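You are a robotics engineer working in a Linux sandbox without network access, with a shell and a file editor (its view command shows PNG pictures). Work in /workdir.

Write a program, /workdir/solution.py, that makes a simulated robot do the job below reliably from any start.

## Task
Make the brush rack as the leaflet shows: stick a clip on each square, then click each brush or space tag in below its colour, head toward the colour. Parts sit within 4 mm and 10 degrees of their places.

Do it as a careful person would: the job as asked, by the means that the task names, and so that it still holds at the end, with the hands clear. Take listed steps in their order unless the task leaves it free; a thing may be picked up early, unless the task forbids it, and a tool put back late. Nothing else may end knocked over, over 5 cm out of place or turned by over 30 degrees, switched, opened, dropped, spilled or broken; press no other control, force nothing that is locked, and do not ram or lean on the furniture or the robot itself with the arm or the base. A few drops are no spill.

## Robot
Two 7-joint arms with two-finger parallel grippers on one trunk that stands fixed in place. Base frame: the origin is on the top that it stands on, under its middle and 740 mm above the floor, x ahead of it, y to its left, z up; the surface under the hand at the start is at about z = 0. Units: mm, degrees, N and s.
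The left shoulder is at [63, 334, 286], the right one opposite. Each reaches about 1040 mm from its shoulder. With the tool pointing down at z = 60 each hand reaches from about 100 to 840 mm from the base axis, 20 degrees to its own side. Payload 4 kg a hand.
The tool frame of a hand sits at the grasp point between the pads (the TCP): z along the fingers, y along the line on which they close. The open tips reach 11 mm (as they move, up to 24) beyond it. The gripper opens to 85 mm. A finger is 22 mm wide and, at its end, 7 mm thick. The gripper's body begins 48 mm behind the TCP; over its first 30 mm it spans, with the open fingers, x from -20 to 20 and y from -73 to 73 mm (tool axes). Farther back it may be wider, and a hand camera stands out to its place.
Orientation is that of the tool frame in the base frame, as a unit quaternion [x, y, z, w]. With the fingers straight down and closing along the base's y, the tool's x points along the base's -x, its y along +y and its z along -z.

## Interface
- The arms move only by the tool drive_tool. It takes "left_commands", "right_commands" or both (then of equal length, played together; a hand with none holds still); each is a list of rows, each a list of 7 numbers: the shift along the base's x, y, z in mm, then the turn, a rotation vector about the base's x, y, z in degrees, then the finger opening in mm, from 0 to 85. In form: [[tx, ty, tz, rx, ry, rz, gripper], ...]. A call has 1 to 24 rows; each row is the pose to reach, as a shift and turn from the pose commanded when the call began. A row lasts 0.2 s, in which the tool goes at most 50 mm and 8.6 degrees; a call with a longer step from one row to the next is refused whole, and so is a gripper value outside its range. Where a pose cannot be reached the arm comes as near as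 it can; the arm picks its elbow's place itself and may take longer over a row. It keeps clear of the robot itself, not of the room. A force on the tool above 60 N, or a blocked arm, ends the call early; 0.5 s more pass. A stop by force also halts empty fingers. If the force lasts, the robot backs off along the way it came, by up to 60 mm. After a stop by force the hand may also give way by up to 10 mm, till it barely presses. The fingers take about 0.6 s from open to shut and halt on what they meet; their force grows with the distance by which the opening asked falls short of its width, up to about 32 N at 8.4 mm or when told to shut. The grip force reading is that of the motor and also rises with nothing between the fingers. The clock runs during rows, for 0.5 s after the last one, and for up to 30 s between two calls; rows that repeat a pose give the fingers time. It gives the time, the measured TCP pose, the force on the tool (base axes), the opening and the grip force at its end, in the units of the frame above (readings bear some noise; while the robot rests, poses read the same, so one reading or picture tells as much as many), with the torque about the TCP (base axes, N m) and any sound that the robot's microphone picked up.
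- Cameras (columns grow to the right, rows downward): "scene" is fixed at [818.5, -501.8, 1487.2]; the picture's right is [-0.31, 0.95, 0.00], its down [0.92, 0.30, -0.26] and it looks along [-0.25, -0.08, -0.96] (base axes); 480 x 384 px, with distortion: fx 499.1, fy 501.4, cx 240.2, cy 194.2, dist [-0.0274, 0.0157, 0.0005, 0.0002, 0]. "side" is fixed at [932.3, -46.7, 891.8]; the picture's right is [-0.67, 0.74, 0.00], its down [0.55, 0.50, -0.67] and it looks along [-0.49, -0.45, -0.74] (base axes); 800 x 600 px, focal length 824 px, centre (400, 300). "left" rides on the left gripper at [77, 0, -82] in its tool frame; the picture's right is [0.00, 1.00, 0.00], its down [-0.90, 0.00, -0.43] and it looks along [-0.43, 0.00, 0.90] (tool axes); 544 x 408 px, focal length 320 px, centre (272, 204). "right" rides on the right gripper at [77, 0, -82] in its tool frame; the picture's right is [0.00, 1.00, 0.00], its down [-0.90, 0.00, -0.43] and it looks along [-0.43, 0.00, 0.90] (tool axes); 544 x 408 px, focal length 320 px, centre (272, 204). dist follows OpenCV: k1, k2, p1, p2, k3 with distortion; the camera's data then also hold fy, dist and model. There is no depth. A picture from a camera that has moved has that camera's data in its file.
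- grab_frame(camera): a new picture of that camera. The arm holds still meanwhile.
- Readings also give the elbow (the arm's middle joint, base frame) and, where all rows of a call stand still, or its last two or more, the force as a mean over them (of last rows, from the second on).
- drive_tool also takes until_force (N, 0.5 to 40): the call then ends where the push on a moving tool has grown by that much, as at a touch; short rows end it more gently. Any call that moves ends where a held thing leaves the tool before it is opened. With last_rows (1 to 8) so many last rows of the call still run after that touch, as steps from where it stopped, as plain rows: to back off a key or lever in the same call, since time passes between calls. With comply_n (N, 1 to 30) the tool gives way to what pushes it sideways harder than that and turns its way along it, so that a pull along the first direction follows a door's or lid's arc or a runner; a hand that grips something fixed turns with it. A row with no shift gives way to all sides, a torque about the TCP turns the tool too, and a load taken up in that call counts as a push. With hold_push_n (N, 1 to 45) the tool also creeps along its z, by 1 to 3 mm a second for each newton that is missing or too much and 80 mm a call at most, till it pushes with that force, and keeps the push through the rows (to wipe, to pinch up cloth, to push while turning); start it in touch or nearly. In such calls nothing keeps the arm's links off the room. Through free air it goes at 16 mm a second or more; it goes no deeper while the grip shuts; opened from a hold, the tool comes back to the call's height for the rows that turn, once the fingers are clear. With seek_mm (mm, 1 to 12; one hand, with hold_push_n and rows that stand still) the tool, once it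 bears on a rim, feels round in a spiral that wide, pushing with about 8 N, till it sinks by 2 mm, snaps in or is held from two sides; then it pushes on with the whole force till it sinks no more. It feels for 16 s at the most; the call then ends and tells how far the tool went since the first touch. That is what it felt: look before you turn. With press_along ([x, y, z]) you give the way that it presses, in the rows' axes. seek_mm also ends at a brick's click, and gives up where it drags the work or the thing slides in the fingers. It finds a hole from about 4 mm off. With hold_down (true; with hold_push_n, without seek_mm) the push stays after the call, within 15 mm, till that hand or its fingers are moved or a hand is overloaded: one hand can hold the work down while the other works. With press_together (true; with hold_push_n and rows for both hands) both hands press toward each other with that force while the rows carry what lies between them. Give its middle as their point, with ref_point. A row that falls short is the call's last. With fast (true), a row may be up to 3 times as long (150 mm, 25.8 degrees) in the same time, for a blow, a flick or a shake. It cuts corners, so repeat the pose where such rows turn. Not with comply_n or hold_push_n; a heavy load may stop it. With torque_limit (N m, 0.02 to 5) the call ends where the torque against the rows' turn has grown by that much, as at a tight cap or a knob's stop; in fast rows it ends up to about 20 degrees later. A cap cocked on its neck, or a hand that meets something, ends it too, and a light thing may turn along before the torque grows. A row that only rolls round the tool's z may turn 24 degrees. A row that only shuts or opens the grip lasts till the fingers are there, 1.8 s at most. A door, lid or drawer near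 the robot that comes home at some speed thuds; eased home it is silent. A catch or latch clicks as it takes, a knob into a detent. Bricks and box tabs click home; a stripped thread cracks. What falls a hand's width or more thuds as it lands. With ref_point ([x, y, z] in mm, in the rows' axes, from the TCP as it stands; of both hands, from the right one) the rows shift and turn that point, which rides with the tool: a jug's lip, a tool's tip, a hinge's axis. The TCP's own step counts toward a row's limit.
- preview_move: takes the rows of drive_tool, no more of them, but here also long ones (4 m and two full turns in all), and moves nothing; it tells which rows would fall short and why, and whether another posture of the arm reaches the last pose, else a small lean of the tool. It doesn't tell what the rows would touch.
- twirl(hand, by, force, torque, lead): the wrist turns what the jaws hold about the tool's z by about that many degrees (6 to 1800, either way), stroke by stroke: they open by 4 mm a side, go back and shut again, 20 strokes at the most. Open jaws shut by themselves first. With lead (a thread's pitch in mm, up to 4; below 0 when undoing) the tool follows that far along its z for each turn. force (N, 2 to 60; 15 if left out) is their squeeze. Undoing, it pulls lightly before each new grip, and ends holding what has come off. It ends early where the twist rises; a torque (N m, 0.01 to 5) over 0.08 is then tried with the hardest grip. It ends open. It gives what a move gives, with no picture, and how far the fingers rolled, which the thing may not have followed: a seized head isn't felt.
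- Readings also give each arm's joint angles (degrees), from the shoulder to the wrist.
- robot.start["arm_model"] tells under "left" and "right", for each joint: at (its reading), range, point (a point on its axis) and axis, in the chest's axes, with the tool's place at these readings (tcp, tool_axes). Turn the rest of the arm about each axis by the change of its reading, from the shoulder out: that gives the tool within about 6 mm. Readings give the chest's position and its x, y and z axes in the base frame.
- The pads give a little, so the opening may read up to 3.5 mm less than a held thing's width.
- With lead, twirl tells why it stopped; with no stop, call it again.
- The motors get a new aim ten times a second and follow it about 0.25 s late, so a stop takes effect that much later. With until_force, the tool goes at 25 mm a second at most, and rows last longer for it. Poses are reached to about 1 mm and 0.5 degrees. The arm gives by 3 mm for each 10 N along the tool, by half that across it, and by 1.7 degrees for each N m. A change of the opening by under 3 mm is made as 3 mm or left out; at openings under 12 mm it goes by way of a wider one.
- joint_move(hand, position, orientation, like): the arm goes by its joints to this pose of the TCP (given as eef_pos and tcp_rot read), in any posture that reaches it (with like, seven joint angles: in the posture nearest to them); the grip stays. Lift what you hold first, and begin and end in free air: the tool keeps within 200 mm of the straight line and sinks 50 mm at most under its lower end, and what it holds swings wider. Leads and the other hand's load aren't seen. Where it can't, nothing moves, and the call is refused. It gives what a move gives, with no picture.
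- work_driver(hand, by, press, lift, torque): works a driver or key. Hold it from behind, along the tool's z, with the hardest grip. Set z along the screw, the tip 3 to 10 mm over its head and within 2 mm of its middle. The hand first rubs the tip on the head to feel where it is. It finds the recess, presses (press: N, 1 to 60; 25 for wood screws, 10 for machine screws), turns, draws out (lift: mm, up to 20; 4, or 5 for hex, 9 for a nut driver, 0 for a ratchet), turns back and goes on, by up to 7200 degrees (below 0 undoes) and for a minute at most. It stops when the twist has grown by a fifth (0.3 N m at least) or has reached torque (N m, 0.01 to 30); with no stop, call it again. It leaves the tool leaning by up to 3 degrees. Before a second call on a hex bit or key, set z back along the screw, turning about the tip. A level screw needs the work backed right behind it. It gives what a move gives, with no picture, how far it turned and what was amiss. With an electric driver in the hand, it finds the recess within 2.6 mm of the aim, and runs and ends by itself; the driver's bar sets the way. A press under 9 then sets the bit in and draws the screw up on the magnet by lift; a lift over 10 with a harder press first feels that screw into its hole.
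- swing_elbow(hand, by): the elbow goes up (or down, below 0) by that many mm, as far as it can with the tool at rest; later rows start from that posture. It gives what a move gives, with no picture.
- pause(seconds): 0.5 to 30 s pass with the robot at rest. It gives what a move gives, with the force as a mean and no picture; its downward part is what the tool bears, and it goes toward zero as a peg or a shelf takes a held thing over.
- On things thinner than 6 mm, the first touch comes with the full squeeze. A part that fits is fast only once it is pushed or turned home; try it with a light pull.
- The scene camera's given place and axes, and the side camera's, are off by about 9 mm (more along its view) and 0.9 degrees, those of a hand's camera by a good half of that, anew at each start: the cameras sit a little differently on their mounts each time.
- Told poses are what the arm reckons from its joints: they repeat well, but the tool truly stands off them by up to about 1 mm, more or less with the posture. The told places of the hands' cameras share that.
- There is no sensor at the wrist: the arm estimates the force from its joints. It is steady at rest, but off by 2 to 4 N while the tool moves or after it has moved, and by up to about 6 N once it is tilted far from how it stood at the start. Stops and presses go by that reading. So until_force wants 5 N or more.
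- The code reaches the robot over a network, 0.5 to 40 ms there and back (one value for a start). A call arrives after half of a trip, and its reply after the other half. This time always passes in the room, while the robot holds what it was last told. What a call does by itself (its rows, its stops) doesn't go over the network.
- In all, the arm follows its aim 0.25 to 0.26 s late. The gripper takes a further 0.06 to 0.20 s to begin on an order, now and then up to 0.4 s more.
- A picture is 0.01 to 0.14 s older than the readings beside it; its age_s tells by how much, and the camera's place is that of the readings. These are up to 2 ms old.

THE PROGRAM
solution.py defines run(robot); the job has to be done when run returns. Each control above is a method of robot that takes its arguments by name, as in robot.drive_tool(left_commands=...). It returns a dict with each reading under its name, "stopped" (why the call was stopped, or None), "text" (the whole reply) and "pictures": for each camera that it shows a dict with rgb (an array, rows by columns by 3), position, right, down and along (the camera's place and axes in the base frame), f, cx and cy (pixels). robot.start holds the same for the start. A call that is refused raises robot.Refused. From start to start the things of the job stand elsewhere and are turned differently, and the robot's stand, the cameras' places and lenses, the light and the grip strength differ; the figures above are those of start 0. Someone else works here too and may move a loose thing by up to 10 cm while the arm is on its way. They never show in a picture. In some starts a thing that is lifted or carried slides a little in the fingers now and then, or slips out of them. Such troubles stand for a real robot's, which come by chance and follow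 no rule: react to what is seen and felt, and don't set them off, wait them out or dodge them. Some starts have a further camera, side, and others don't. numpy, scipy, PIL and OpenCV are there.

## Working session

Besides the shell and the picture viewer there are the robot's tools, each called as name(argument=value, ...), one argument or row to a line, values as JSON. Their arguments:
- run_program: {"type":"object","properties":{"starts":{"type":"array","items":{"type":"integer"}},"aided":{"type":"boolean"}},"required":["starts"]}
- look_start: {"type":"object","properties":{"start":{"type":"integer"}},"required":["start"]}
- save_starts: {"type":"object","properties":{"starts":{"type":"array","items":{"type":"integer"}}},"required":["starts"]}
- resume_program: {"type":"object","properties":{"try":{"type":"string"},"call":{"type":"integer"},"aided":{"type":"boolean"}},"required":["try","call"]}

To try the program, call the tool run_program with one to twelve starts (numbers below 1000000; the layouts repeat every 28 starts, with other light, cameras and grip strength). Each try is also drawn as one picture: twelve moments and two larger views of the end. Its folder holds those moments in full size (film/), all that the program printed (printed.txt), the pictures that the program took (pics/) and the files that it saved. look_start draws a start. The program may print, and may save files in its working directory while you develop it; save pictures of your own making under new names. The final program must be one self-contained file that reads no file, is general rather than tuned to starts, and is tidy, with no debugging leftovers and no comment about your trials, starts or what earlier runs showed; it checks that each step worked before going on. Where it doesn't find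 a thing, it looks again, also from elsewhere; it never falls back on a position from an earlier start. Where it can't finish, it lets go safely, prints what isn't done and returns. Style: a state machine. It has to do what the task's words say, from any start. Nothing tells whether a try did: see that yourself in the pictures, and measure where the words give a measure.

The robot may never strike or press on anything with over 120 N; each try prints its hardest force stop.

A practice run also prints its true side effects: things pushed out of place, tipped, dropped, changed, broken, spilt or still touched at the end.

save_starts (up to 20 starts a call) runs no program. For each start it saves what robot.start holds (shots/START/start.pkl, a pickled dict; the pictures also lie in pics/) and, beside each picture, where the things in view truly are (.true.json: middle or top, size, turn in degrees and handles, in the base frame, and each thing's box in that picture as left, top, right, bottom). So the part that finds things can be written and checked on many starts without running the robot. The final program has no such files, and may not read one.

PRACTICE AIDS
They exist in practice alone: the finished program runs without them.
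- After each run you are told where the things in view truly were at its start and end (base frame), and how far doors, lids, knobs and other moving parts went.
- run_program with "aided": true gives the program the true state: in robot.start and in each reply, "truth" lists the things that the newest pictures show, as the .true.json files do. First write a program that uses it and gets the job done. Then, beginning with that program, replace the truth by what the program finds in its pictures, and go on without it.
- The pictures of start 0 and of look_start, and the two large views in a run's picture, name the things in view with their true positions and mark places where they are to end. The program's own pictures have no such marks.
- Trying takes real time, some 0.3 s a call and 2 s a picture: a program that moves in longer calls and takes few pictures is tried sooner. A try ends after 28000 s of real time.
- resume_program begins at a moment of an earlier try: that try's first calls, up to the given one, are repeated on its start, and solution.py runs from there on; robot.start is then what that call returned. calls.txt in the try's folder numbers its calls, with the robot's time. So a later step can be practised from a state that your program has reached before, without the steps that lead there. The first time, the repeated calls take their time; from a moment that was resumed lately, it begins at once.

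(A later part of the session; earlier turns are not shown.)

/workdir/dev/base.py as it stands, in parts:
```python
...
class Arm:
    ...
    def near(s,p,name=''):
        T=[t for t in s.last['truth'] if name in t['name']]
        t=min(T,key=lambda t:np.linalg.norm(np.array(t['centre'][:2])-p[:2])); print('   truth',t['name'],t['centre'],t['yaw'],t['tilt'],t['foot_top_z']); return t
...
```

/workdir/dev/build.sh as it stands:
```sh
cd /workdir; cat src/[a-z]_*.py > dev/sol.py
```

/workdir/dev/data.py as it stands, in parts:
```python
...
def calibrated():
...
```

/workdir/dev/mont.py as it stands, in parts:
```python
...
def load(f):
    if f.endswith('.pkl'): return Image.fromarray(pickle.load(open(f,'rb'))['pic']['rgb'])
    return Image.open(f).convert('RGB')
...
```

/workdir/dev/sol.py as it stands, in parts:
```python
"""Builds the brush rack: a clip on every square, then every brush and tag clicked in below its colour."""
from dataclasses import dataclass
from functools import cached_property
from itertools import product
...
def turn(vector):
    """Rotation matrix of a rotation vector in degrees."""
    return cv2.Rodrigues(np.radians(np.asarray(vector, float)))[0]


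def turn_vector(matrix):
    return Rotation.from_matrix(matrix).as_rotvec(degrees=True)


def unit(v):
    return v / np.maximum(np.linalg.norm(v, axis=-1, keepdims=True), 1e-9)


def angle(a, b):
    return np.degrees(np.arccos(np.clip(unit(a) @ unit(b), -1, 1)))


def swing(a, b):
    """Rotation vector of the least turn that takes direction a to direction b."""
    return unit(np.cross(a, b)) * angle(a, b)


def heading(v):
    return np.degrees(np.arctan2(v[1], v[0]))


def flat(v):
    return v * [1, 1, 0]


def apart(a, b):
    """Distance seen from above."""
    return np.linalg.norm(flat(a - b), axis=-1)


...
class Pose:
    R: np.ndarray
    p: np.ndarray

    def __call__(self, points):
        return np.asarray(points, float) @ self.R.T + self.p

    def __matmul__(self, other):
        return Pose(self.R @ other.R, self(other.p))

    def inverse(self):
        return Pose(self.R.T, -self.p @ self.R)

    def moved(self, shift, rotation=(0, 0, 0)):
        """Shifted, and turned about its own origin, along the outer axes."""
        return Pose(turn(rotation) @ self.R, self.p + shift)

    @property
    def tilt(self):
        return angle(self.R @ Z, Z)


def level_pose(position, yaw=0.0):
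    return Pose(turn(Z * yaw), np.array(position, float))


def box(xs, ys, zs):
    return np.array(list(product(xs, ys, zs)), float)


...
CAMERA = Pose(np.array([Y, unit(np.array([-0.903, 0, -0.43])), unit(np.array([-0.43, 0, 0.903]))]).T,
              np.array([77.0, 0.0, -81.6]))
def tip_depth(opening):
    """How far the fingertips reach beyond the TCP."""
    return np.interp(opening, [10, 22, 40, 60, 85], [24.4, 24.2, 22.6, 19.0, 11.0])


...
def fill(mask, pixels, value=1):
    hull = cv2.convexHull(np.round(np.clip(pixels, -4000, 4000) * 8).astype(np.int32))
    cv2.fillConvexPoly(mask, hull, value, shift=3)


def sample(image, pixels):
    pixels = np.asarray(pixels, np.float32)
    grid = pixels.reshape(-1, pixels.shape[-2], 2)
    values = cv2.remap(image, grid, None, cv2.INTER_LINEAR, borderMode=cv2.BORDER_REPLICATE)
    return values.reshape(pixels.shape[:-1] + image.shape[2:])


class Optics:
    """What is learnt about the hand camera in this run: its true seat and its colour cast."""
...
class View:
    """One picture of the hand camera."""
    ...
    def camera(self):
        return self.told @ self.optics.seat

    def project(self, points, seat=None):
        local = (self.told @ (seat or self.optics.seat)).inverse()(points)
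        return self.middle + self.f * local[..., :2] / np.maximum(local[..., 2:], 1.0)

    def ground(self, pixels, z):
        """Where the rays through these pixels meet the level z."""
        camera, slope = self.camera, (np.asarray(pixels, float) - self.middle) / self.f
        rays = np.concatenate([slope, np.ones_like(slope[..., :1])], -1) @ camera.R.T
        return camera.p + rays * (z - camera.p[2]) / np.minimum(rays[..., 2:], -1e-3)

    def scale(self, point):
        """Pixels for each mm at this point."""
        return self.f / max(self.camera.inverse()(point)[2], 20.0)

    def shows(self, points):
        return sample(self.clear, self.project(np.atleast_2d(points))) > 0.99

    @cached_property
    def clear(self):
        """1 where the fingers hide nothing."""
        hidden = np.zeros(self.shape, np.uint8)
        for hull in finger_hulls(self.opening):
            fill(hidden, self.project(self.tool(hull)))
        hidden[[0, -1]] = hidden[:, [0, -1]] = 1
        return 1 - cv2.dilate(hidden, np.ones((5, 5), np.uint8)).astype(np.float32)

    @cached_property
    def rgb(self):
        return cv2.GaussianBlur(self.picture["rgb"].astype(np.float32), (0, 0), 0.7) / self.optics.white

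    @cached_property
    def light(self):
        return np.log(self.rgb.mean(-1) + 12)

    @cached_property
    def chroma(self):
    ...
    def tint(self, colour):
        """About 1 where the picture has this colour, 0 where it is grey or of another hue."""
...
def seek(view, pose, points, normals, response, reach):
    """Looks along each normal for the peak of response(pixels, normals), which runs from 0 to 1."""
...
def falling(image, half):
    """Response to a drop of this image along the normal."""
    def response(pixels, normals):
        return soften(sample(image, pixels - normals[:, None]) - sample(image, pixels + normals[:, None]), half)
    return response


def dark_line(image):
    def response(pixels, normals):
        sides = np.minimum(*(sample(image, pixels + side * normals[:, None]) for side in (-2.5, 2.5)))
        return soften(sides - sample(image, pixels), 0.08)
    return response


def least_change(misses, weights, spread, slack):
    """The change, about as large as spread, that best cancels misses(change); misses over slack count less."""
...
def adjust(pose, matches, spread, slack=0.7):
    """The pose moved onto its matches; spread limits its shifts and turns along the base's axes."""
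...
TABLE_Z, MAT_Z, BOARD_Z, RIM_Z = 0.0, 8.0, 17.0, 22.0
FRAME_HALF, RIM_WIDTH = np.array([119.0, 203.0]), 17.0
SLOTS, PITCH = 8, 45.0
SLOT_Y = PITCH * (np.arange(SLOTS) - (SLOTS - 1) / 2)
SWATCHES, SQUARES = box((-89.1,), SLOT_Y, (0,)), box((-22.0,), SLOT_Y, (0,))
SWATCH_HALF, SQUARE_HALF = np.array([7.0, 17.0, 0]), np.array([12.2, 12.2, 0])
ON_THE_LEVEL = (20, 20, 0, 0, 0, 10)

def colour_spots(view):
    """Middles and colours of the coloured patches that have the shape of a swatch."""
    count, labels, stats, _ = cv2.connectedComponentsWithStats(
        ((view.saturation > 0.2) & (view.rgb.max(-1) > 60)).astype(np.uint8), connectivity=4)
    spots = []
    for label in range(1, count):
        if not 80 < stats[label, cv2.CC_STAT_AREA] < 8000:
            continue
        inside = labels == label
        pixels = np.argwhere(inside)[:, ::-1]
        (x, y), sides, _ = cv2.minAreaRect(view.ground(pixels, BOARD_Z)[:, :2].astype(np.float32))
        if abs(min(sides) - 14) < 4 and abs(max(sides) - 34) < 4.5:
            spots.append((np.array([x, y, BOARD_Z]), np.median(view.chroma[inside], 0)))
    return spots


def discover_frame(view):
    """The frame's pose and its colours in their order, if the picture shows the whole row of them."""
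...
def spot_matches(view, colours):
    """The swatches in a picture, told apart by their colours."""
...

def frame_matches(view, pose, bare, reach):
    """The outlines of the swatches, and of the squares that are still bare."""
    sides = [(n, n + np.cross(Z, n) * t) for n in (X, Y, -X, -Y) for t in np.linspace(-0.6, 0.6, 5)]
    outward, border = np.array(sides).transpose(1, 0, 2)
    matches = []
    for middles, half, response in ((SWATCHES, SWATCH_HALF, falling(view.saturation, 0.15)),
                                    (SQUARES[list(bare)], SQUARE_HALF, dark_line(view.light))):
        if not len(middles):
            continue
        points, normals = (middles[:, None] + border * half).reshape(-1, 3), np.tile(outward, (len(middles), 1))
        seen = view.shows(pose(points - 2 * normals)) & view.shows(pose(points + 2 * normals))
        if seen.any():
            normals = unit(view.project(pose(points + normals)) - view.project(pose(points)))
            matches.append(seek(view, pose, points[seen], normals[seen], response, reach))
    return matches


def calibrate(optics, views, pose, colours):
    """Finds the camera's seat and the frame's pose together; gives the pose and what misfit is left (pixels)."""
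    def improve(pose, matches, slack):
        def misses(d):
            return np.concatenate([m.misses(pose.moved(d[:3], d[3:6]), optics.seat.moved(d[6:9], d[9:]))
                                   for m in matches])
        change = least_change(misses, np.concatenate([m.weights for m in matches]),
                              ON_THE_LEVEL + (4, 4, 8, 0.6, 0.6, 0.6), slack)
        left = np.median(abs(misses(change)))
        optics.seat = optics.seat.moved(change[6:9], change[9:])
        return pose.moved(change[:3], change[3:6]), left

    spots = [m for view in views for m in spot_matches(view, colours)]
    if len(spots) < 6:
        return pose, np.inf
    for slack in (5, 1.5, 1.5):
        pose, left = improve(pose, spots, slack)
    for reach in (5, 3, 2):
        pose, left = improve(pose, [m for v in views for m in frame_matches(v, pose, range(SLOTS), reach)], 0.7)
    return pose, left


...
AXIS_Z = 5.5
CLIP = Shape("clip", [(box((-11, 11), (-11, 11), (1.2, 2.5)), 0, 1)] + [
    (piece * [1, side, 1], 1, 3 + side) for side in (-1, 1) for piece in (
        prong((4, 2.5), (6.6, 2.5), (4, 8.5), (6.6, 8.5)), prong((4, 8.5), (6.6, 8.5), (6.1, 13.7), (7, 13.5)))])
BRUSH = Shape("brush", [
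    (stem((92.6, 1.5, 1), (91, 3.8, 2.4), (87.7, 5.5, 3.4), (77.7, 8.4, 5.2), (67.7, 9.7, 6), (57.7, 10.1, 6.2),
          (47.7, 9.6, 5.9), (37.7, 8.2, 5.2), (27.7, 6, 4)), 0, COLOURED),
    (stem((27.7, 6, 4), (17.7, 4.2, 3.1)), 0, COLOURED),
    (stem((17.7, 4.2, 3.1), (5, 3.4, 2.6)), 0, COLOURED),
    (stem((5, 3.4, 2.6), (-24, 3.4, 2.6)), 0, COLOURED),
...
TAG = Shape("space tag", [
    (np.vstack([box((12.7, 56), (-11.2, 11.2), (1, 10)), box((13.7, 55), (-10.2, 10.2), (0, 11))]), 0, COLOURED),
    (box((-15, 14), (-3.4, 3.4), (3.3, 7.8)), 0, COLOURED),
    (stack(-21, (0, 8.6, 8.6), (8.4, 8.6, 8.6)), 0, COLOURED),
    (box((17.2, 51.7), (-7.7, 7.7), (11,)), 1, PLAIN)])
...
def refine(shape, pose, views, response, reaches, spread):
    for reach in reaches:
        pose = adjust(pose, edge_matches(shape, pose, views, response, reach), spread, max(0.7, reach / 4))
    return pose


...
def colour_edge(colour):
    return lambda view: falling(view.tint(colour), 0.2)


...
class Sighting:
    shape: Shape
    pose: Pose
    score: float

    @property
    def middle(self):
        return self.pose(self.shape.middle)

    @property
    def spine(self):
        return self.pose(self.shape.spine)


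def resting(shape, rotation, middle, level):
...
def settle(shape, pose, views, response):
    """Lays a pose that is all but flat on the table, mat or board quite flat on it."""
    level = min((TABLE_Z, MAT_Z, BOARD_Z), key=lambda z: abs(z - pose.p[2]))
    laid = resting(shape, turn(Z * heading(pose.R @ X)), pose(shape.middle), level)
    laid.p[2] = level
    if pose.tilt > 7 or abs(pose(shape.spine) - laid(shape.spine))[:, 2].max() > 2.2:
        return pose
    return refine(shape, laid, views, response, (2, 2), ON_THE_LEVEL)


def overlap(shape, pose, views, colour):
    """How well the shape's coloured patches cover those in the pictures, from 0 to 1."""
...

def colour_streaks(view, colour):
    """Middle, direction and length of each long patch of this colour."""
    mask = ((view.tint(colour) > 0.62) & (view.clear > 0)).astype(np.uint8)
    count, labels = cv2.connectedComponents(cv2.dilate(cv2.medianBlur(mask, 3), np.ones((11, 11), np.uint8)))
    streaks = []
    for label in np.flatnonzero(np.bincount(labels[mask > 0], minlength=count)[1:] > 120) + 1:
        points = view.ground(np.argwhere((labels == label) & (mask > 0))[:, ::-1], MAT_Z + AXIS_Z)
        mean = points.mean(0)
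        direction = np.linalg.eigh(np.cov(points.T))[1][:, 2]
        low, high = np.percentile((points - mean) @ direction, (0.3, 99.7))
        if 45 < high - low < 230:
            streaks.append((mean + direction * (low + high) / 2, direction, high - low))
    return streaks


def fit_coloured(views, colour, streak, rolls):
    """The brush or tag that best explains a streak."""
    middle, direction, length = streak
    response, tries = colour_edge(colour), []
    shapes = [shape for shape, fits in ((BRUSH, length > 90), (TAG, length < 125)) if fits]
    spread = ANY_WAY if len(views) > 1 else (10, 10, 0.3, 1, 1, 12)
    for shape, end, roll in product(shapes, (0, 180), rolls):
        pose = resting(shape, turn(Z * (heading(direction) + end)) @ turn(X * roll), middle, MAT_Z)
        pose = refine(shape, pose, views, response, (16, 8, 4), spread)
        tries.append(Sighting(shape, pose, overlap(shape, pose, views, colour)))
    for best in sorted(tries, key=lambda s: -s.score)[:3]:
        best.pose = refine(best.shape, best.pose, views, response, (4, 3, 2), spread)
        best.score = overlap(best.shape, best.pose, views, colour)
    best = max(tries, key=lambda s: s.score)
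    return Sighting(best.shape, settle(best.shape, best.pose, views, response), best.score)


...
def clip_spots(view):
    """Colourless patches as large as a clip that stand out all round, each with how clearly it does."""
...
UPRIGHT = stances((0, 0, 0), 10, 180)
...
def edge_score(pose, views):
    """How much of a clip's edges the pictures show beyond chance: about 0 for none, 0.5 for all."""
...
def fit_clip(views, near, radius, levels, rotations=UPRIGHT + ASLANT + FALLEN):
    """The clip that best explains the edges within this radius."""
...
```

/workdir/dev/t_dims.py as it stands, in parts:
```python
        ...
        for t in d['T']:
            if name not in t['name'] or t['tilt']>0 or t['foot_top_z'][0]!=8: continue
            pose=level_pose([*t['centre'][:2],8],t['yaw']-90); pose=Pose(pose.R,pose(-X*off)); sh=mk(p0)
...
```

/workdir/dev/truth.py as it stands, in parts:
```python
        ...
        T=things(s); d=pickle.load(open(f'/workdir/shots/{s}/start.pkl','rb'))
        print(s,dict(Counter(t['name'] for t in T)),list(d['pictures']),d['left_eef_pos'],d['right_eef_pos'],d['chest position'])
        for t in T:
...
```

```bash
cd /workdir && python - <<'E'
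s=open('src/a_geometry.py').read()
s=s.replace('''from dataclasses import dataclass
''','''from dataclasses import dataclass, replace
from enum import Enum, auto
''')
s=s.replace('''    @property
    def tilt(self):''','''    def near(self, other, shift, degrees):
        turned = np.degrees(np.arccos(np.clip((np.sum(self.R * other.R) - 1) / 2, -1, 1)))
        return np.linalg.norm(self.p - other.p) <= shift and turned <= degrees

    @property
    def tilt(self):''')
open('src/a_geometry.py','w').write(s)

s=open('src/b_vision.py').read()
s=s.replace('''FRAME_HALF, RIM_WIDTH = np.array([119.0, 203.0]), 17.0
''','''FRAME_HALF, BOARD_HALF = np.array([119.0, 203.0, 0]), np.array([102.1, 186.1, 0])
''')
s=s.replace('''def colour_spots(view):''','''def within(frame, points, half):
    """Which of these points lie over the rectangle of this half size round the frame's middle."""
    return np.all(abs(frame.inverse()(points))[..., :2] < half[:2], -1)


def colour_spots(view):''')
a=s.index('def frame_matches'); b=s.index('def calibrate')
s=s[:a]+'''def frame_matches(view, pose, reach, bare=False):
    """The outlines of the swatches and the board, and of the squares too while they are bare."""
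    outlines = [(SWATCHES, SWATCH_HALF, np.linspace(-0.6, 0.6, 5), falling(view.saturation, 0.15)),
                (np.zeros((1, 3)), BOARD_HALF, np.linspace(-0.9, 0.9, 30), falling(view.rgb.mean(-1), 25))]
    if bare:
        outlines.append((SQUARES, SQUARE_HALF, np.linspace(-0.6, 0.6, 5), dark_line(view.light)))
    matches = []
    for middles, half, stations, response in outlines:
        sides = [(n, n + np.cross(Z, n) * t) for n in (X, Y, -X, -Y) for t in stations]
        outward, border = np.array(sides).transpose(1, 0, 2)
        points, normals = (middles[:, None] + border * half).reshape(-1, 3), np.tile(outward, (len(middles), 1))
        seen = view.shows(pose(points - 2 * normals)) & view.shows(pose(points + 2 * normals))
        if seen.any():
            normals = unit(view.project(pose(points + normals)) - view.project(pose(points)))
            matches.append(seek(view, pose, points[seen], normals[seen], response, reach))
    return matches


def track_frame(view, pose):
    """The frame's pose as this picture shows it, or None if that is far from the given one."""
    for reach in (7, 4, 2):
        pose = adjust(pose, frame_matches(view, pose, reach), (1, 1, 0, 0, 0, 0.5))
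    agreed = [np.mean((abs(m.misses(pose)) < 1.5) & (m.weights > 0.35))
              for m in frame_matches(view, pose, 3) if len(m.points) > 10]
    return pose if min(agreed, default=0) > 0.4 else None


def refind_frame(view, pose, colours):
    """The frame's pose after it was pushed away from the given one, or None."""
    steps = np.arange(-150, 151, 3.0)
    shifts, inside = box(steps, steps, (0,)), box((-4,), (-13, 0, 13), (0,))
    outside = np.array([(-4, -21, 0), (-11, 0, 0), (-4, 21, 0)])
    tries = []
    for yaw in range(-45, 46):
        turned = pose.moved(0, Z * yaw)
        scores = sum(sign * sample(view.tint(colour), view.project(turned(swatch + points)[:, None] + shifts)).sum(0)
                     for swatch, colour in zip(SWATCHES, colours) for sign, points in ((1, inside), (-1, outside)))
        tries.append((scores.max(), turned.moved(shifts[scores.argmax()])))
    return track_frame(view, max(tries, key=lambda t: t[0])[1])


def board_white(view, pose):
    board = sample(view.rgb, view.project(pose(box((-60, 10, 30, 50), SLOT_Y, (0,)))))
    return np.median(board / board.mean(1, keepdims=True), 0) * view.optics.white


'''+s[b:]
a=s.index('def calibrate')
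s=s[:a]+'''def calibrate(optics, views, pose, colours):
    """Finds the camera's seat and the bare frame's pose together; gives the pose, or None if the views disagree."""
    def improve(pose, matches, slack):
        def misses(d):
            return np.concatenate([m.misses(pose.moved(d[:3], d[3:6]), optics.seat.moved(d[6:9], d[9:]))
                                   for m in matches])
        change = least_change(misses, np.concatenate([m.weights for m in matches]),
                              ON_THE_LEVEL + (4, 4, 8, 0.6, 0.6, 0.6), slack)
        optics.seat = optics.seat.moved(change[6:9], change[9:])
        return pose.moved(change[:3], change[3:6])

    spots = [m for view in views for m in spot_matches(view, colours)]
    if len(spots) < 6:
        return None
    for slack in (5, 1.5, 1.5):
        pose = improve(pose, spots, slack)
    for reach in (5, 3, 2):
        pose = improve(pose, [m for view in views for m in frame_matches(view, pose, reach, bare=True)], 0.7)
    tracked = [track_frame(view, pose) for view in views]
    return pose if all(other and other.near(pose, 1.5, 0.7) for other in tracked) else None
'''
open('src/b_vision.py','w').write(s)

s=open('src/c_parts.py').read()
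s=s.replace('''    @cached_property
    def spine(self):
        """Points along the middle, from end to end."""
        low, high = self.points[:, 0].min() + 9, self.points[:, 0].max() - 9
        return box(np.linspace(low, high, int((high - low) / 8) + 2), (0,), (6,))

    @cached_property
    def middle(self):
        return self.spine.mean(0)
''','''    @cached_property
    def cloud(self):
        """Points all through the shape, about 3 mm apart."""
        chords = np.vstack([self.points] + [np.linspace(points[:, None], points[None], 9).reshape(-1, 3)
                                            for points, _, _ in self.pieces])
        return chords[np.unique(np.round(chords / 3) @ (1, 1e3, 1e6), return_index=True)[1]]

    @cached_property
    def middle(self):
        return np.array([(self.points[:, 0].min() + self.points[:, 0].max()) / 2, 0, 6])
''')
s=s.replace('''    score: float

    @property
    def middle(self):
        return self.pose(self.shape.middle)

    @property
    def spine(self):
        return self.pose(self.shape.spine)
''','''    score: float
    colour: int = None  # the slot whose colour it has; None for a clip

    @property
    def middle(self):
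        return self.pose(self.shape.middle)

    @property
    def cloud(self):
        return self.pose(self.shape.cloud)
''')
s=s.replace('''    if pose.tilt > 7 or abs(pose(shape.spine) - laid(shape.spine))[:, 2].max() > 2.2:''','''    if pose.tilt > 7 or abs(pose(shape.points * X)[:, 2] - level).max() > 2.5:''')
s=s.replace('''def colour_streaks(view, colour):
    """Middle, direction and length of each long patch of this colour."""
    mask = ((view.tint(colour) > 0.62) & (view.clear > 0)).astype(np.uint8)
''','''def colour_streaks(view, colour, swatch, level):
    """Middle, direction and length of each long patch of this colour, other than its swatch."""
    mask = ((view.tint(colour) > 0.62) & (view.clear > 0)).astype(np.uint8)
    fill(mask, view.project(swatch), 0)
''')
s=s.replace('''[:, ::-1], MAT_Z + AXIS_Z)''','''[:, ::-1], level + AXIS_Z)''')
s=s.replace('''@ turn(X * roll), middle, MAT_Z)''','''@ turn(X * roll), middle, middle[2] - AXIS_Z)''')
s=s.replace('''    for best in sorted(tries, key=lambda s: -s.score)[:3]:''','''    for best in sorted(tries, key=lambda s: -s.score)[:4]:''')
open('src/c_parts.py','w').write(s)
E
cat > src/d_arm.py <<'E'


# ---------------------------------------------------------------- the arm

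DOWN = turn(X * 180)  # fingers straight down, the camera on the side toward +x
CAMERA_DOWN = -25.5  # the lean at which the camera looks straight down
SAFE_Z = 60.0  # the fingers and their load travel above this
WIDE_OPEN = 85.0
ROW_SHIFT, ROW_TURN, ROWS_A_CALL = 42.0, 8.2, 24
TOUCH_FORCE = 7.0


class Mishap(Exception):
    """A step didn't go as it should."""


def fingertips(opening):
    outer = opening / 2 + 7
    return box((-11, 11), (-outer, outer), (tip_depth(opening),))


def route(along, pace):
    """Poses along(0..1), so many that no row is too long."""
    for count in range(1, 150):
        poses = [along(t) for t in np.linspace(0, 1, count + 1)]
        if all(a.near(b, pace, ROW_TURN) for a, b in zip(poses, poses[1:])):
            return poses[1:]
    raise Mishap("the way is too long")


def line(start, goal, pace):
    shift, rotation = goal.p - start.p, turn_vector(goal.R @ start.R.T)
    return route(lambda t: start.moved(shift * t, rotation * t), pace)


class Arm:
    """The right arm with its gripper and camera. It keeps track of the pose that is commanded."""

    def __init__(self, robot):
        self.robot, self.reply, self.optics = robot, robot.start, Optics()
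        model = robot.start["arm_model"]["right"]
        chest = Pose(np.array(robot.start["chest axes"], float).T, np.array(robot.start["chest position"], float))
        joints = chest([*model["point"], model["tcp"]])
        self.shoulder = flat(joints[0]) + Z * joints[1][2]
        self.upper_arm, self.forearm, self.hand = np.linalg.norm(np.diff(joints[1::2], axis=0), axis=1)
        self.pose, self.opening = self.measured, WIDE_OPEN
        self.load = None  # the points of a held part, in the tool frame
        self.snapped = False

    @property
    def measured(self):
        rotation = Rotation.from_quat(self.reply["right_tcp_rot"]).as_matrix()
        return Pose(rotation, np.array(self.reply["right_eef_pos"], float))

    @property
    def width(self):
        return self.reply["right_gripper_width"]

    @property
    def holding(self):
        return self.load is not None and self.width > 3

    def polar(self, pose):
        """Azimuth, radius and height about the shoulder, then the tool's sideways lean, inward lean and spin."""
        azimuth = heading(pose.p - self.shoulder)
        local = turn(-Z * azimuth) @ pose.R @ DOWN.T
        lean = swing(Z, local @ Z)
        return np.array([azimuth, apart(pose.p, self.shoulder), pose.p[2], *lean[:2], heading(turn(-lean) @ local @ X)])

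    def cartesian(self, azimuth, radius, z, side, lean, spin):
        around = turn(Z * azimuth)
        return Pose(around @ turn((side, lean, 0)) @ turn(Z * spin) @ DOWN,
                    flat(self.shoulder) + around @ (radius, 0, z))

    def reaches(self, pose):
        """Whether elbow and wrist stay well within their ranges."""
        wrist = pose(-Z * self.hand) - self.shoulder
        far, out = np.linalg.norm(wrist), wrist @ unit(flat(pose.p - self.shoulder))
        if not 262 < far < self.upper_arm + self.forearm - 14 or out < 130:
            return False
        opened = np.arccos((self.upper_arm ** 2 + far ** 2 - self.forearm ** 2) / (2 * self.upper_arm * far))
        raised = np.arcsin(wrist[2] / far) + opened
        elbow = self.upper_arm * (unit(flat(wrist)) * np.cos(raised) + Z * np.sin(raised))
        return angle(wrist - elbow, pose.R @ Z) < 110 and abs(self.polar(pose)[5]) < 150

    def headroom(self, pose, opening):
        """How far the fingers and their load are below the height for travel."""
        points = fingertips(opening) if self.load is None else np.vstack([fingertips(self.width), self.load])
        return max(SAFE_Z - pose(points)[:, 2].min(), 0)

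    def lifted(self, pose):
        return pose.moved(Z * self.headroom(pose, self.opening))

    def drive(self, path, **options):
        """Follows these poses, a row each; tells whether it got to the last."""
        for first in range(0, len(path), ROWS_A_CALL):
            poses = path[first:first + ROWS_A_CALL]
            rows = [[*(pose.p - self.pose.p), *turn_vector(pose.R @ self.pose.R.T), self.opening] for pose in poses]
            self.reply = self.robot.drive_tool(right_commands=np.array(rows).tolist(), **options)
            self.snapped |= any("heard" in text and "snap" in text for text in self.reply["text"].splitlines())
            cut_short = self.reply["stopped"] or "out of reach" in self.reply["text"]
            self.pose = self.measured if cut_short else poses[-1]
            if self.load is not None and not self.holding:
                raise Mishap("the part slipped out of the fingers")
            if cut_short:
                return False
        return True

    def rise(self):
        """Straight up to the height for travel, gently at first."""
        for _ in range(3):
            height = self.headroom(self.pose, self.opening)
            if height < 1.5:
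                return
            clear = self.pose.moved(Z * min(height, 14))
            self.drive(line(self.pose, clear, 5) + line(clear, self.pose.moved(Z * height), 25))

    def travel(self, goal, opening):
        """Swings round the shoulder to this pose, or to above it if it lies lower than is safe."""
        self.rise()
        self.opening = opening
        for _ in range(4):
            start, end = self.polar(self.pose), self.polar(self.lifted(goal))
            path = route(lambda t: self.lifted(self.cartesian(*(start + (end - start) * t))), ROW_SHIFT)
            self.drive(line(self.pose, self.lifted(self.pose), ROW_SHIFT) + path)
            trust = 0.3 if self.measured.near(self.pose, 2, 1) else 1
            self.pose = self.pose.moved(trust * (self.measured.p - self.pose.p),
                                        trust * turn_vector(self.measured.R @ self.pose.R.T))
            if self.pose.near(path[-1], 2, 1):
                return
        raise Mishap("the arm didn't get where it was sent")

    def lower(self, goal):
        """Goes straight to this pose, slowly at last, unless it touches something; gives the way that is left."""
        slow = goal.moved(unit(self.pose.p - goal.p) * min(14, np.linalg.norm(self.pose.p - goal.p)))
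        self.drive(line(self.pose, slow, 5) + line(slow, goal, 1.8), until_force=TOUCH_FORCE)
        return np.linalg.norm(self.pose.p - goal.p)

    def grip(self, opening):
        if opening > 0:
            self.load = None
        self.opening = opening
        self.drive([self.pose] * 2)

    def press(self, force, enough=lambda: False):
        """Pushes down from just over a thing, a little at a time; tells whether the force was reached."""
        unloaded = self.reply["right_contact_force"][2]
        for _ in range(int(4 + force / 2.2)):
            self.drive([self.pose.moved(-Z * 1.5)])
            if enough() or self.reply["right_contact_force"][2] - unloaded > force:
                return True
        return False

    def view(self):
        return View(self.robot.grab_frame(camera="right")["pictures"]["right"], self.optics, self.width)
E
cat > src/e_bench.py <<'E'


# ---------------------------------------------------------------- what lies on the bench

HAND = np.vstack([box((-20, 20), (-68, 68), (-70,)), box((-45, 100), (-38, 38), (-78, -130))])  # body and camera
GROUND_STEP = 5.0
GROUND = np.dstack(np.meshgrid(np.arange(-120, 211, GROUND_STEP), np.arange(-420, 421, GROUND_STEP), 0.0))
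ALL_ROLLS = (0, 45, -45, 90, -90, 135, -135, 180)
LIKELY = {CLIP: 0.22, BRUSH: 0.3, TAG: 0.3}  # scores from afar that are worth a close look
CLEAR = {CLIP: 0.33, BRUSH: 0.45, TAG: 0.45}  # scores from afar that leave little doubt
CONFIRMED = {CLIP: 0.17, BRUSH: 0.55, TAG: 0.55}  # scores from close by


class Bench:
    """What is known of the frame, the parts and the free room round them."""

    def __init__(self, frame, colours, column):
        self.frame, self.colours, self.column = frame, colours, column
        self.home = frame  # the mat and the leaflet stay where they are if the frame is pushed
        self.leads = []  # where loose parts seem to lie
        self.doubts = []  # where a part was sought or gripped in vain
        self.fitted = {}  # (slot, colour) -> the part that is fast there, in the frame's axes
        self.ground = frame(GROUND) + Z * (MAT_Z - BOARD_Z)
        self.bare = np.zeros(GROUND.shape[:2], bool)

    def streaks(self, view, colour, level):
        swatch = self.frame(SWATCHES[colour] + box((-1, 1), (-1, 1), (0,)) * (SWATCH_HALF + 2))
        return colour_streaks(view, self.colours[colour], swatch, level)

    def note(self, view):
        """Takes in what a picture from high up shows."""
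        pixels = view.project(self.ground)
        grey = sample(cv2.GaussianBlur(view.saturation, (0, 0), 2), pixels) < 0.2
        self.bare = np.where(sample(view.clear, pixels) > 0.99, grey, self.bare)
        for place, contrast in clip_spots(view):
            lead = fit_clip([view], place, 5, (MAT_Z,), UPRIGHT)
            self.add(replace(lead, score=lead.score + contrast / 2))
        for colour in range(SLOTS):
            for streak in self.streaks(view, colour, MAT_Z) if (colour, colour) not in self.fitted else ():
                self.add(replace(fit_coloured([view], self.colours[colour], streak, (0, 90, -90, 180)), colour=colour))

    def add(self, lead):
        """Keeps the best of the leads that may be one thing."""
        spread = 16 if lead.shape is CLIP else 50
        lead.score *= 0.7 ** sum(d.colour == lead.colour and apart(d.middle, lead.middle) < 12 for d in self.doubts)
        same = [other for other in self.leads + self.fast()
                if other.colour == lead.colour and apart(other.middle, lead.middle) < spread]
        if lead.score > max([LIKELY[lead.shape] * 0.6] + [other.score for other in same]):
            self.leads = [other for other in self.leads if not any(other is s for s in same)] + [lead]

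    def fast(self):
        return [replace(part, pose=self.frame @ part.pose, score=np.inf) for part in self.fitted.values()]

    def best_lead(self, colour):
        return max((lead for lead in self.leads if lead.colour == colour), key=lambda lead: lead.score, default=None)

    def examine(self, views, lead):
        """The part near this lead as close pictures show it, or None."""
        on_rack = within(self.frame, lead.middle, FRAME_HALF)
        if lead.colour is None:
            found = [fit_clip(views, lead.middle, 9, (17, 20, 23, 27, 31) if on_rack else (0, 2, 4, 6, 8))]
        else:
            found = [fit_coloured(views, self.colours[lead.colour], streak, ALL_ROLLS) for view in views
                     for streak in self.streaks(view, lead.colour, BOARD_Z + 8 if on_rack else MAT_Z)
                     if apart(streak[0], lead.middle) < 70]
        found = [replace(part, colour=lead.colour) for part in found if part.score > CONFIRMED[part.shape]]
        return max(found, key=lambda part: part.score, default=None)

    def follow(self, views, part, spread):
        """The part fitted to these pictures, starting from where it is thought to be; None if it isn't there."""
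        if part.colour is None:
            pose = refine(CLIP, part.pose, views, any_edge, (4, 3, 2, 2), spread)
            score = edge_score(pose, views)
        else:
            colour = self.colours[part.colour]
            pose = refine(part.shape, part.pose, views, colour_edge(colour), (14, 8, 4, 3, 2), spread)
            score = overlap(part.shape, pose, views, colour)
        return replace(part, pose=pose, score=score) if score > CONFIRMED[part.shape] else None

    def obstacles(self):
        things = [lead for lead in self.leads + self.fast() if lead.score > CLEAR[lead.shape]]
        return np.vstack([np.zeros((0, 3))] + [thing.cloud for thing in things])

    def level(self, points, views, least):
        """The height of the surface under these points."""
        on_mat = np.any([sample(v.saturation, v.project(flat(points) + Z * MAT_Z)) < 0.2 for v in views], 0)
        return np.select([within(self.frame, points, BOARD_HALF - 1), within(self.frame, points, FRAME_HALF + 1),
                          on_mat], [BOARD_Z, RIM_Z, MAT_Z], least)

    def has_room_for(self, tool):
        """Whether the hand's body keeps clear of the parts, the arm's column and the leaflet behind the frame."""
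        body = tool(HAND)
        back, aside, _ = self.home.inverse()(body).T
        too_low = body[:, 2] < np.where(within(self.frame, body, FRAME_HALF), 50, 36)
        at_leaflet = (back < -165 - 0.5 * body[:, 2]) & (abs(aside) < 300)
        return not np.any(too_low | at_leaflet | (apart(body, self.column) < 75))

    def elbow_room(self):
        """A function that tells how far points lie inside the bare, free part of the mat."""
        def cells(points):
            return (self.home.inverse()(points) - GROUND[0, 0])[..., :2] / GROUND_STEP

        free = self.bare & ~within(self.frame, self.ground, FRAME_HALF)
        columns, rows = np.clip(np.round(cells(self.obstacles())), 0, np.array(free.shape[::-1]) - 1).astype(int).T
        free[rows, columns] = free[[0, -1]] = free[:, [0, -1]] = False
        room = ndimage.distance_transform_edt(free).astype(np.float32) * GROUND_STEP
        return lambda points: sample(room, cells(points))
E
cat > src/f_plan.py <<'E'


# ---------------------------------------------------------------- gripping and putting down

@dataclass
class Hold:
    """Where a part can be pinched: the fingertips best pass the point by bite, and must pass it by least."""
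    point: tuple
    axis: np.ndarray
    width: float
    bite: float
    least: float
    cost: float


# Only the first hold of each shape suits the rack; the others serve to fetch a part that lies badly.
HOLDS = {
    CLIP: [Hold((0, 0, 9), X, 10, 4.4, -1, 0), Hold((0, 0, 9), Y, 13.5, 4.4, -1, 6),
           Hold((0, 0, 1.3), X, 22, 3, 1, 10), Hold((0, 0, 1.3), Y, 22, 3, 1, 10)],
    BRUSH: [Hold((47.7, 0, AXIS_Z), Y, 19.5, 4.2, 1.8, 0), Hold((-38.7, 0, 10), Y, 24, 6, -1, 15),
            Hold((47.7, 0, AXIS_Z), Z, 12, 6, 1.5, 5), Hold((-38.7, 0, 12), Z, 24, 6, 1, 20)],
    TAG: [Hold((34, 0, AXIS_Z), Y, 22.4, 4, -1, 0), Hold((-21, 0, 4.2), Y, 17.2, 2.8, -0.5, 25),
          Hold((34, 0, AXIS_Z), Z, 11, 4, -4, 5)]}
SYMMETRIES = {CLIP: (0, 180), BRUSH: (0,), TAG: (0,)}
TIP_CLEARANCE = 1.2
DETOUR_COST = 25


@dataclass
class Grasp:
    shape: Shape
    hold: Hold
    tool: Pose
    opening: float
    held: Pose  # the part in the tool frame, once the fingers have squared it up
    direct: bool = False  # good enough to go straight to the rack

    @property
    def hover(self):
        """Drawn back along the fingers to the height for travel."""
        forward = self.tool.R @ Z
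        return self.tool.moved(forward * (SAFE_Z - self.tool(fingertips(self.opening))[:, 2].min()) / forward[2])


def squared_up(held, hold):
    """Closing fingers turn the hold's axis onto theirs and push its point between them."""
    axis = held.R @ hold.axis
    rotation = turn(swing(axis, Y * np.sign(axis[1]))) @ held.R
    return Pose(rotation, held(hold.point) * (1, 0, 1) - rotation @ hold.point)


def placing(arm, grasp, target):
    """The tool's pose that brings the held part to the target with the wrist least wound up, or None."""
    tools = [target @ level_pose((0, 0, 0), yaw) @ grasp.held.inverse() for yaw in SYMMETRIES[grasp.shape]]
    return min(filter(arm.reaches, tools), key=lambda tool: abs(arm.polar(tool)[5]), default=None)


def righting(grasp):
    """The tool's pose over the origin that lets the part go on the mat as upright and low as may be, with its cost."""
    upright = grasp.held.R.T
    lean, options = swing(-Z, upright @ Z), []
    for limit in (55, 45, 35, 25):
        tool = Pose(turn(-unit(lean) * max(np.linalg.norm(lean) - limit, 0)) @ upright, np.zeros(3))
        part = tool @ grasp.held
        height = max(MAT_Z - part(grasp.shape.points)[:, 2].min(), MAT_Z - part.p[2],
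                     MAT_Z + TIP_CLEARANCE - tool(fingertips(grasp.hold.width + 10))[:, 2].min(),
                     37 - tool(HAND)[:, 2].min())
        middle = part(grasp.shape.middle)
        fall = height + middle[2] - grasp.shape.middle[2] - MAT_Z
        options.append((tool.moved(Z * height - flat(middle)), part.tilt + 0.5 * fall))
    return min(options, key=lambda option: option[1])


def attitudes(part):
    """Ways to set the fingers on a part, as (cost, hold, the tool's rotation, its pitch), the plainest first."""
    ways = []
    for hold in HOLDS[part.shape]:
        axis = part.pose.R @ hold.axis
        for flip, twist, roll in product((0, 180), (0, -15, 15, -30, 30), range(-35, 36, 5)):
            rolled = turn(Z * (heading(axis) + 90 + flip + twist)) @ DOWN @ turn(X * roll)
            askew = np.degrees(np.arccos(min(abs(axis @ rolled @ Y), 1)))
            for pitch in range(-45, 46, 5) if askew < 36 else ():
                cost = hold.cost + 0.8 * askew + 0.4 * np.hypot(roll, pitch)
                ways.append((cost, hold, rolled @ turn(Y * pitch), pitch))
    return sorted(ways, key=lambda way: way[0])


def fit_fingers(part, hold, rotation, pitch, obstacles, level):
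    """The deepest grasp in this attitude that touches nothing else, with how far its bite falls short; or None."""
    axis, point = part.pose.R @ hold.axis @ rotation, part.pose(hold.point)
    opening = hold.width / abs(axis[1]) + 22 * abs(axis[0] / axis[1]) + 12
    tips = Pose(rotation, point + rotation @ X * np.clip(pitch / 4, -6, 6))
    own, others = squared_up(tips.inverse() @ part.pose, hold)(part.shape.cloud), tips.inverse()(obstacles)
    in_the_way = np.vstack([own[abs(own[:, 1]) > hold.width / 2 + 1.5], others])
    in_the_way = in_the_way[np.all(abs(in_the_way[:, :2]) < (12.5, opening / 2 + 9), 1)]
    corners = tips(flat(fingertips(opening)))
    bite = min(hold.bite, in_the_way[:, 2].min(initial=np.inf) - 1.5,
               np.min(corners[:, 2] - level(corners) - TIP_CLEARANCE) / -rotation[2, 2])
    sure_bite = bite - hold.width / 2 * abs(axis[2])
    if sure_bite < hold.least:
        return None
    tool = tips.moved(rotation @ Z * (bite - tip_depth(hold.width)))
    return Grasp(part.shape, hold, tool, opening, squared_up(tool.inverse() @ part.pose, hold)), hold.bite - sure_bite


def plan_grasp(arm, bench, part, views, target, failed):
    """The best way to take this part that isn't like one that failed, or None."""
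    obstacles = bench.obstacles()
    obstacles = obstacles[apart(obstacles, part.middle) < 130]
    floor = MAT_Z if part.cloud[:, 2].min() > MAT_Z - 3 else TABLE_Z
    best, lowest = None, np.inf
    for cost, hold, rotation, pitch in attitudes(part):
        if cost >= lowest:
            break
        fitted = fit_fingers(part, hold, rotation, pitch, obstacles, lambda points: bench.level(points, views, floor))
        if not fitted:
            continue
        grasp, shortfall = fitted
        if not all(arm.reaches(pose) and bench.has_room_for(pose)
                   for pose in (grasp.tool, grasp.hover, grasp.tool.moved(Z * SAFE_Z))):
            continue
        grasp.direct = cost + part.pose.tilt < 1 and shortfall < 1 and placing(arm, grasp, target) is not None
        cost += 5 * shortfall + 0.02 * abs(arm.polar(grasp.tool)[5])
        cost += 0 if grasp.direct else DETOUR_COST + righting(grasp)[1]
        cost += 20 * sum(tool.near(grasp.tool, 15, 12) for tool in failed)
        if cost < lowest:
            best, lowest = grasp, cost
    return best


def plan_berth(arm, bench, grasp):
    """The tool's pose for laying the held part on the mat, where it has room and can be taken well; or None."""
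    over_origin, _ = righting(grasp)
    outline = np.vstack([grasp.held(grasp.shape.cloud[::12]), fingertips(grasp.hold.width + 24) - Z * 20])
    places, room = flat(bench.ground[::2, ::2].reshape(-1, 3)), bench.elbow_room()
    places = places[(abs(apart(places, arm.shoulder) - 490) < 160) & (room(places) > 15)]
    options = []
    for yaw in range(0, 360, 15) if len(places) else ():
        tool = level_pose((0, 0, 0), yaw) @ over_origin
        outward = unit(flat(places - arm.shoulder)) @ (tool @ grasp.held).R @ X
        merit = (np.minimum(room(places[:, None] + tool(outline)).min(1), 30) + 8 * np.minimum(outward + 0.5, 0)
                 - 0.01 * apart(places, arm.pose.p) - 0.01 * angle(tool.R @ X, arm.pose.R @ X))
        options += zip(merit, [tool] * len(places), places)
    for _, tool, place in sorted(options, key=lambda option: -option[0]):
        tool = tool.moved(place)
        if arm.reaches(tool) and arm.reaches(arm.lifted(tool)) and bench.has_room_for(tool):
            return tool
    return None
E
cat > src/g_job.py <<'E'


# ---------------------------------------------------------------- the state machine

class State(Enum):
    MAKE_ROOM = auto()
    FIND_FRAME = auto()
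    CHOOSE = auto()
    SURVEY = auto()
    INSPECT = auto()
    GRASP = auto()
    SET_ASIDE = auto()
    PLACE = auto()
    FASTEN = auto()
    RECOVER = auto()
    REVIEW = auto()
    FINISH = auto()
    DONE = auto()


@dataclass(eq=False)
class Step:
    """One part to make fast: the clip of a slot (colour None), or the brush or tag of its colour."""
    slot: int
    colour: int
    tries: int = 0
    surveys: int = 0

    @property
    def key(self):
        return self.slot, self.colour

    def __str__(self):
        return f"the {'clip' if self.colour is None else 'brush or tag'} of square {self.slot + 1}"


FRAME_SEARCH = [(-50, 400), (-30, 430), (-60, 520), (-40, 560), (-10, 400)]  # azimuth, radius
CALIBRATION_VIEWS = [(0, 260, -25, 0), (-40, 230, -10, -45), (0, 250, 0, -120), (60, 200, 0, 135), (-60, 170, 10, 50)]
SURVEY_AIMS = [(-60, -380), (130, -370), (130, -120), (140, 130), (140, 390), (-80, 340)]  # in the frame's axes
MAX_TRIES, MAX_SURVEYS, MAX_REVIEWS, MAX_MISHAPS = 16, 3, 3, 120
PLACE_TOLERANCE, TURN_TOLERANCE = 2.8, 7.0
STICK_FORCE, CLICK_FORCE = 11.0, 48.0
CLICK_X = 15.0  # where the fingertips push a part home, just clear of the prongs
CHANNEL_Z = 2.5  # the floor of a clip's channel


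class RackBuilder:
    """Each state has a method of its name, which does that state's work and gives the next state."""

    def __init__(self, robot):
        self.robot, self.arm, self.bench = robot, Arm(robot), None
        self.steps = [Step(slot, None) for slot in range(SLOTS)] + [Step(slot, slot) for slot in range(SLOTS)]
        self.step = self.part = self.views = self.plan = None
        self.failed_grasps = []
        self.mishaps = self.reviews = 0

    def run(self):
        state = State.MAKE_ROOM
        while state is not State.DONE:
            try:
                state = getattr(self, state.name.lower())()
            except (Mishap, self.robot.Refused) as mishap:
                print(f"{state.name.lower()}, {self.step or 'setting up'}: {mishap}")
                self.mishaps += 1
                state = State.RECOVER if self.mishaps < MAX_MISHAPS else State.FINISH

    # ---- looking

    def look(self, point, distance, lean=0.0, spin=0.0, side=0.0):
        """A picture of this point, with the tool as nearly in the given attitude as reach and room allow."""
        azimuth = heading(point - self.arm.shoulder)
        changes = product((0, -10, 10, -20, 20), np.arange(-60, 61, 2.5), (0, 30, 60, -40))
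        for aside, inward, farther in sorted(changes, key=lambda c: 3 * abs(c[0]) + abs(c[1]) + abs(c[2]) / 2):
            rotation = self.arm.cartesian(azimuth, 0, 0, side + aside, lean + inward, spin).R
            tool = Pose(rotation, point - rotation @ CAMERA(Z * (distance + farther)))
            if self.arm.headroom(tool, WIDE_OPEN) < 1 and self.arm.reaches(tool) and (
                    not self.bench or self.bench.has_room_for(tool)):
                self.arm.travel(tool, WIDE_OPEN)
                return self.arm.view()
        raise Mishap("the place can't be looked at")

    def overlook(self, point):
        self.bench.note(self.look(flat(point) + Z * MAT_Z, 335, CAMERA_DOWN + 5))

    def view_rack(self, pose_of_tool, opening):
        """A picture from above pose_of_tool(); follows the frame if it has been moved."""
        bench = self.bench
        for _ in range(3):
            self.arm.travel(pose_of_tool(), opening)
            view = self.arm.view()
            frame = track_frame(view, bench.frame)
            if frame:
                bench.frame = frame
                return view
            if self.arm.holding:
                break
            self.refind_frame()
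        raise Mishap("the frame isn't where it was")

    def refind_frame(self):
        bench = self.bench
        for aside in (0, -130, 130):
            view = self.look(bench.frame((-50, aside, 0)), 370, CAMERA_DOWN, 30)
            frame = track_frame(view, bench.frame) or refind_frame(view, bench.frame, bench.colours)
            if frame:
                bench.frame = frame
                return
        raise Mishap("the frame can't be found")

    # ---- the places on the rack

    def target(self, step):
        """Where the step's part belongs; a brush or tag follows its clip sideways."""
        place = SQUARES[step.slot].copy()
        if step.colour is not None:
            place[1:] = self.bench.fitted[step.slot, None].pose.p[1], CHANNEL_Z
        return self.bench.frame @ level_pose(place)

    def finger_over(self, place):
        """The pose of shut fingers, broadside to the row, with their tips at this place in the frame's axes."""
        return self.bench.frame @ Pose(turn(Z * -90) @ DOWN, place + Z * tip_depth(0))

    def verify(self, step, shape):
        """The step's part in the frame's axes if it lies as it should; else None, with a lead to it."""
        bench, square = self.bench, SQUARES[step.slot]
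        view = self.view_rack(lambda: self.finger_over(square + (CLICK_X / 2, 5, 55)), 0)
        target = self.target(step)
        if shape is CLIP:
            part = fit_clip([view], target.p, 6, (BOARD_Z,), UPRIGHT)
            part = part if part.score > CONFIRMED[CLIP] else None
        else:
            part = bench.follow([view], Sighting(shape, target, 0, step.colour), (5, 5, 0.1, 1, 1, 5))
        for yaw in SYMMETRIES[shape] if part else ():
            pose = part.pose @ level_pose((0, 0, 0), yaw)
            if pose.near(target, PLACE_TOLERANCE, TURN_TOLERANCE):
                return replace(part, pose=bench.frame.inverse() @ pose)
        bench.add(Sighting(shape, part.pose if part else target, 1, step.colour))
        return None

    def press_on(self, part, place, force, enough=lambda: False):
        """Presses with shut fingers on a part at this place, both in the frame's axes."""
        under = part.cloud[abs(part.cloud[:, 0] - place[0]) < 8]
        tool = self.finger_over(flat(place) + Z * (under[:, 2].max() + 2.5))
        self.arm.travel(tool, 0)
        pressed = self.arm.lower(tool) < 2 and self.arm.press(force, enough)
        self.arm.rise()
        if not pressed:
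            raise Mishap("the fingers didn't meet the part where it was seen")

    # ---- states

    def make_room(self):
        """The left hand isn't needed and moves off; the right one draws away from the leaflet."""
        way = max(230 - self.robot.start["left_eef_pos"][1], 0)
        rows = [[0, y, 0, 0, 0, 0, WIDE_OPEN] for y in np.linspace(0, way, 2 + int(way / ROW_SHIFT))[1:].tolist()]
        self.robot.drive_tool(left_commands=rows)
        self.arm.drive(line(self.arm.pose, self.arm.pose.moved((60, 0, 40)), ROW_SHIFT))
        return State.FIND_FRAME

    def find_frame(self):
        """Finds the frame by its row of colours, and calibrates the hand camera on it."""
        arm = self.arm
        for azimuth, radius in FRAME_SEARCH * 2:
            arm.optics = Optics()
            view = self.look(arm.cartesian(azimuth, radius, MAT_Z, 0, 0, 0).p, 380, CAMERA_DOWN)
            spots = [place for place, _ in colour_spots(view)]
            if len(spots) < 3:
                continue
            view = self.look(np.median(spots, 0), 330, CAMERA_DOWN, 25)
            found = discover_frame(view)
            if found:
                arm.optics.white = board_white(view, found[0])
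                found = discover_frame(View(view.picture, arm.optics, WIDE_OPEN))
            if not found:
                continue
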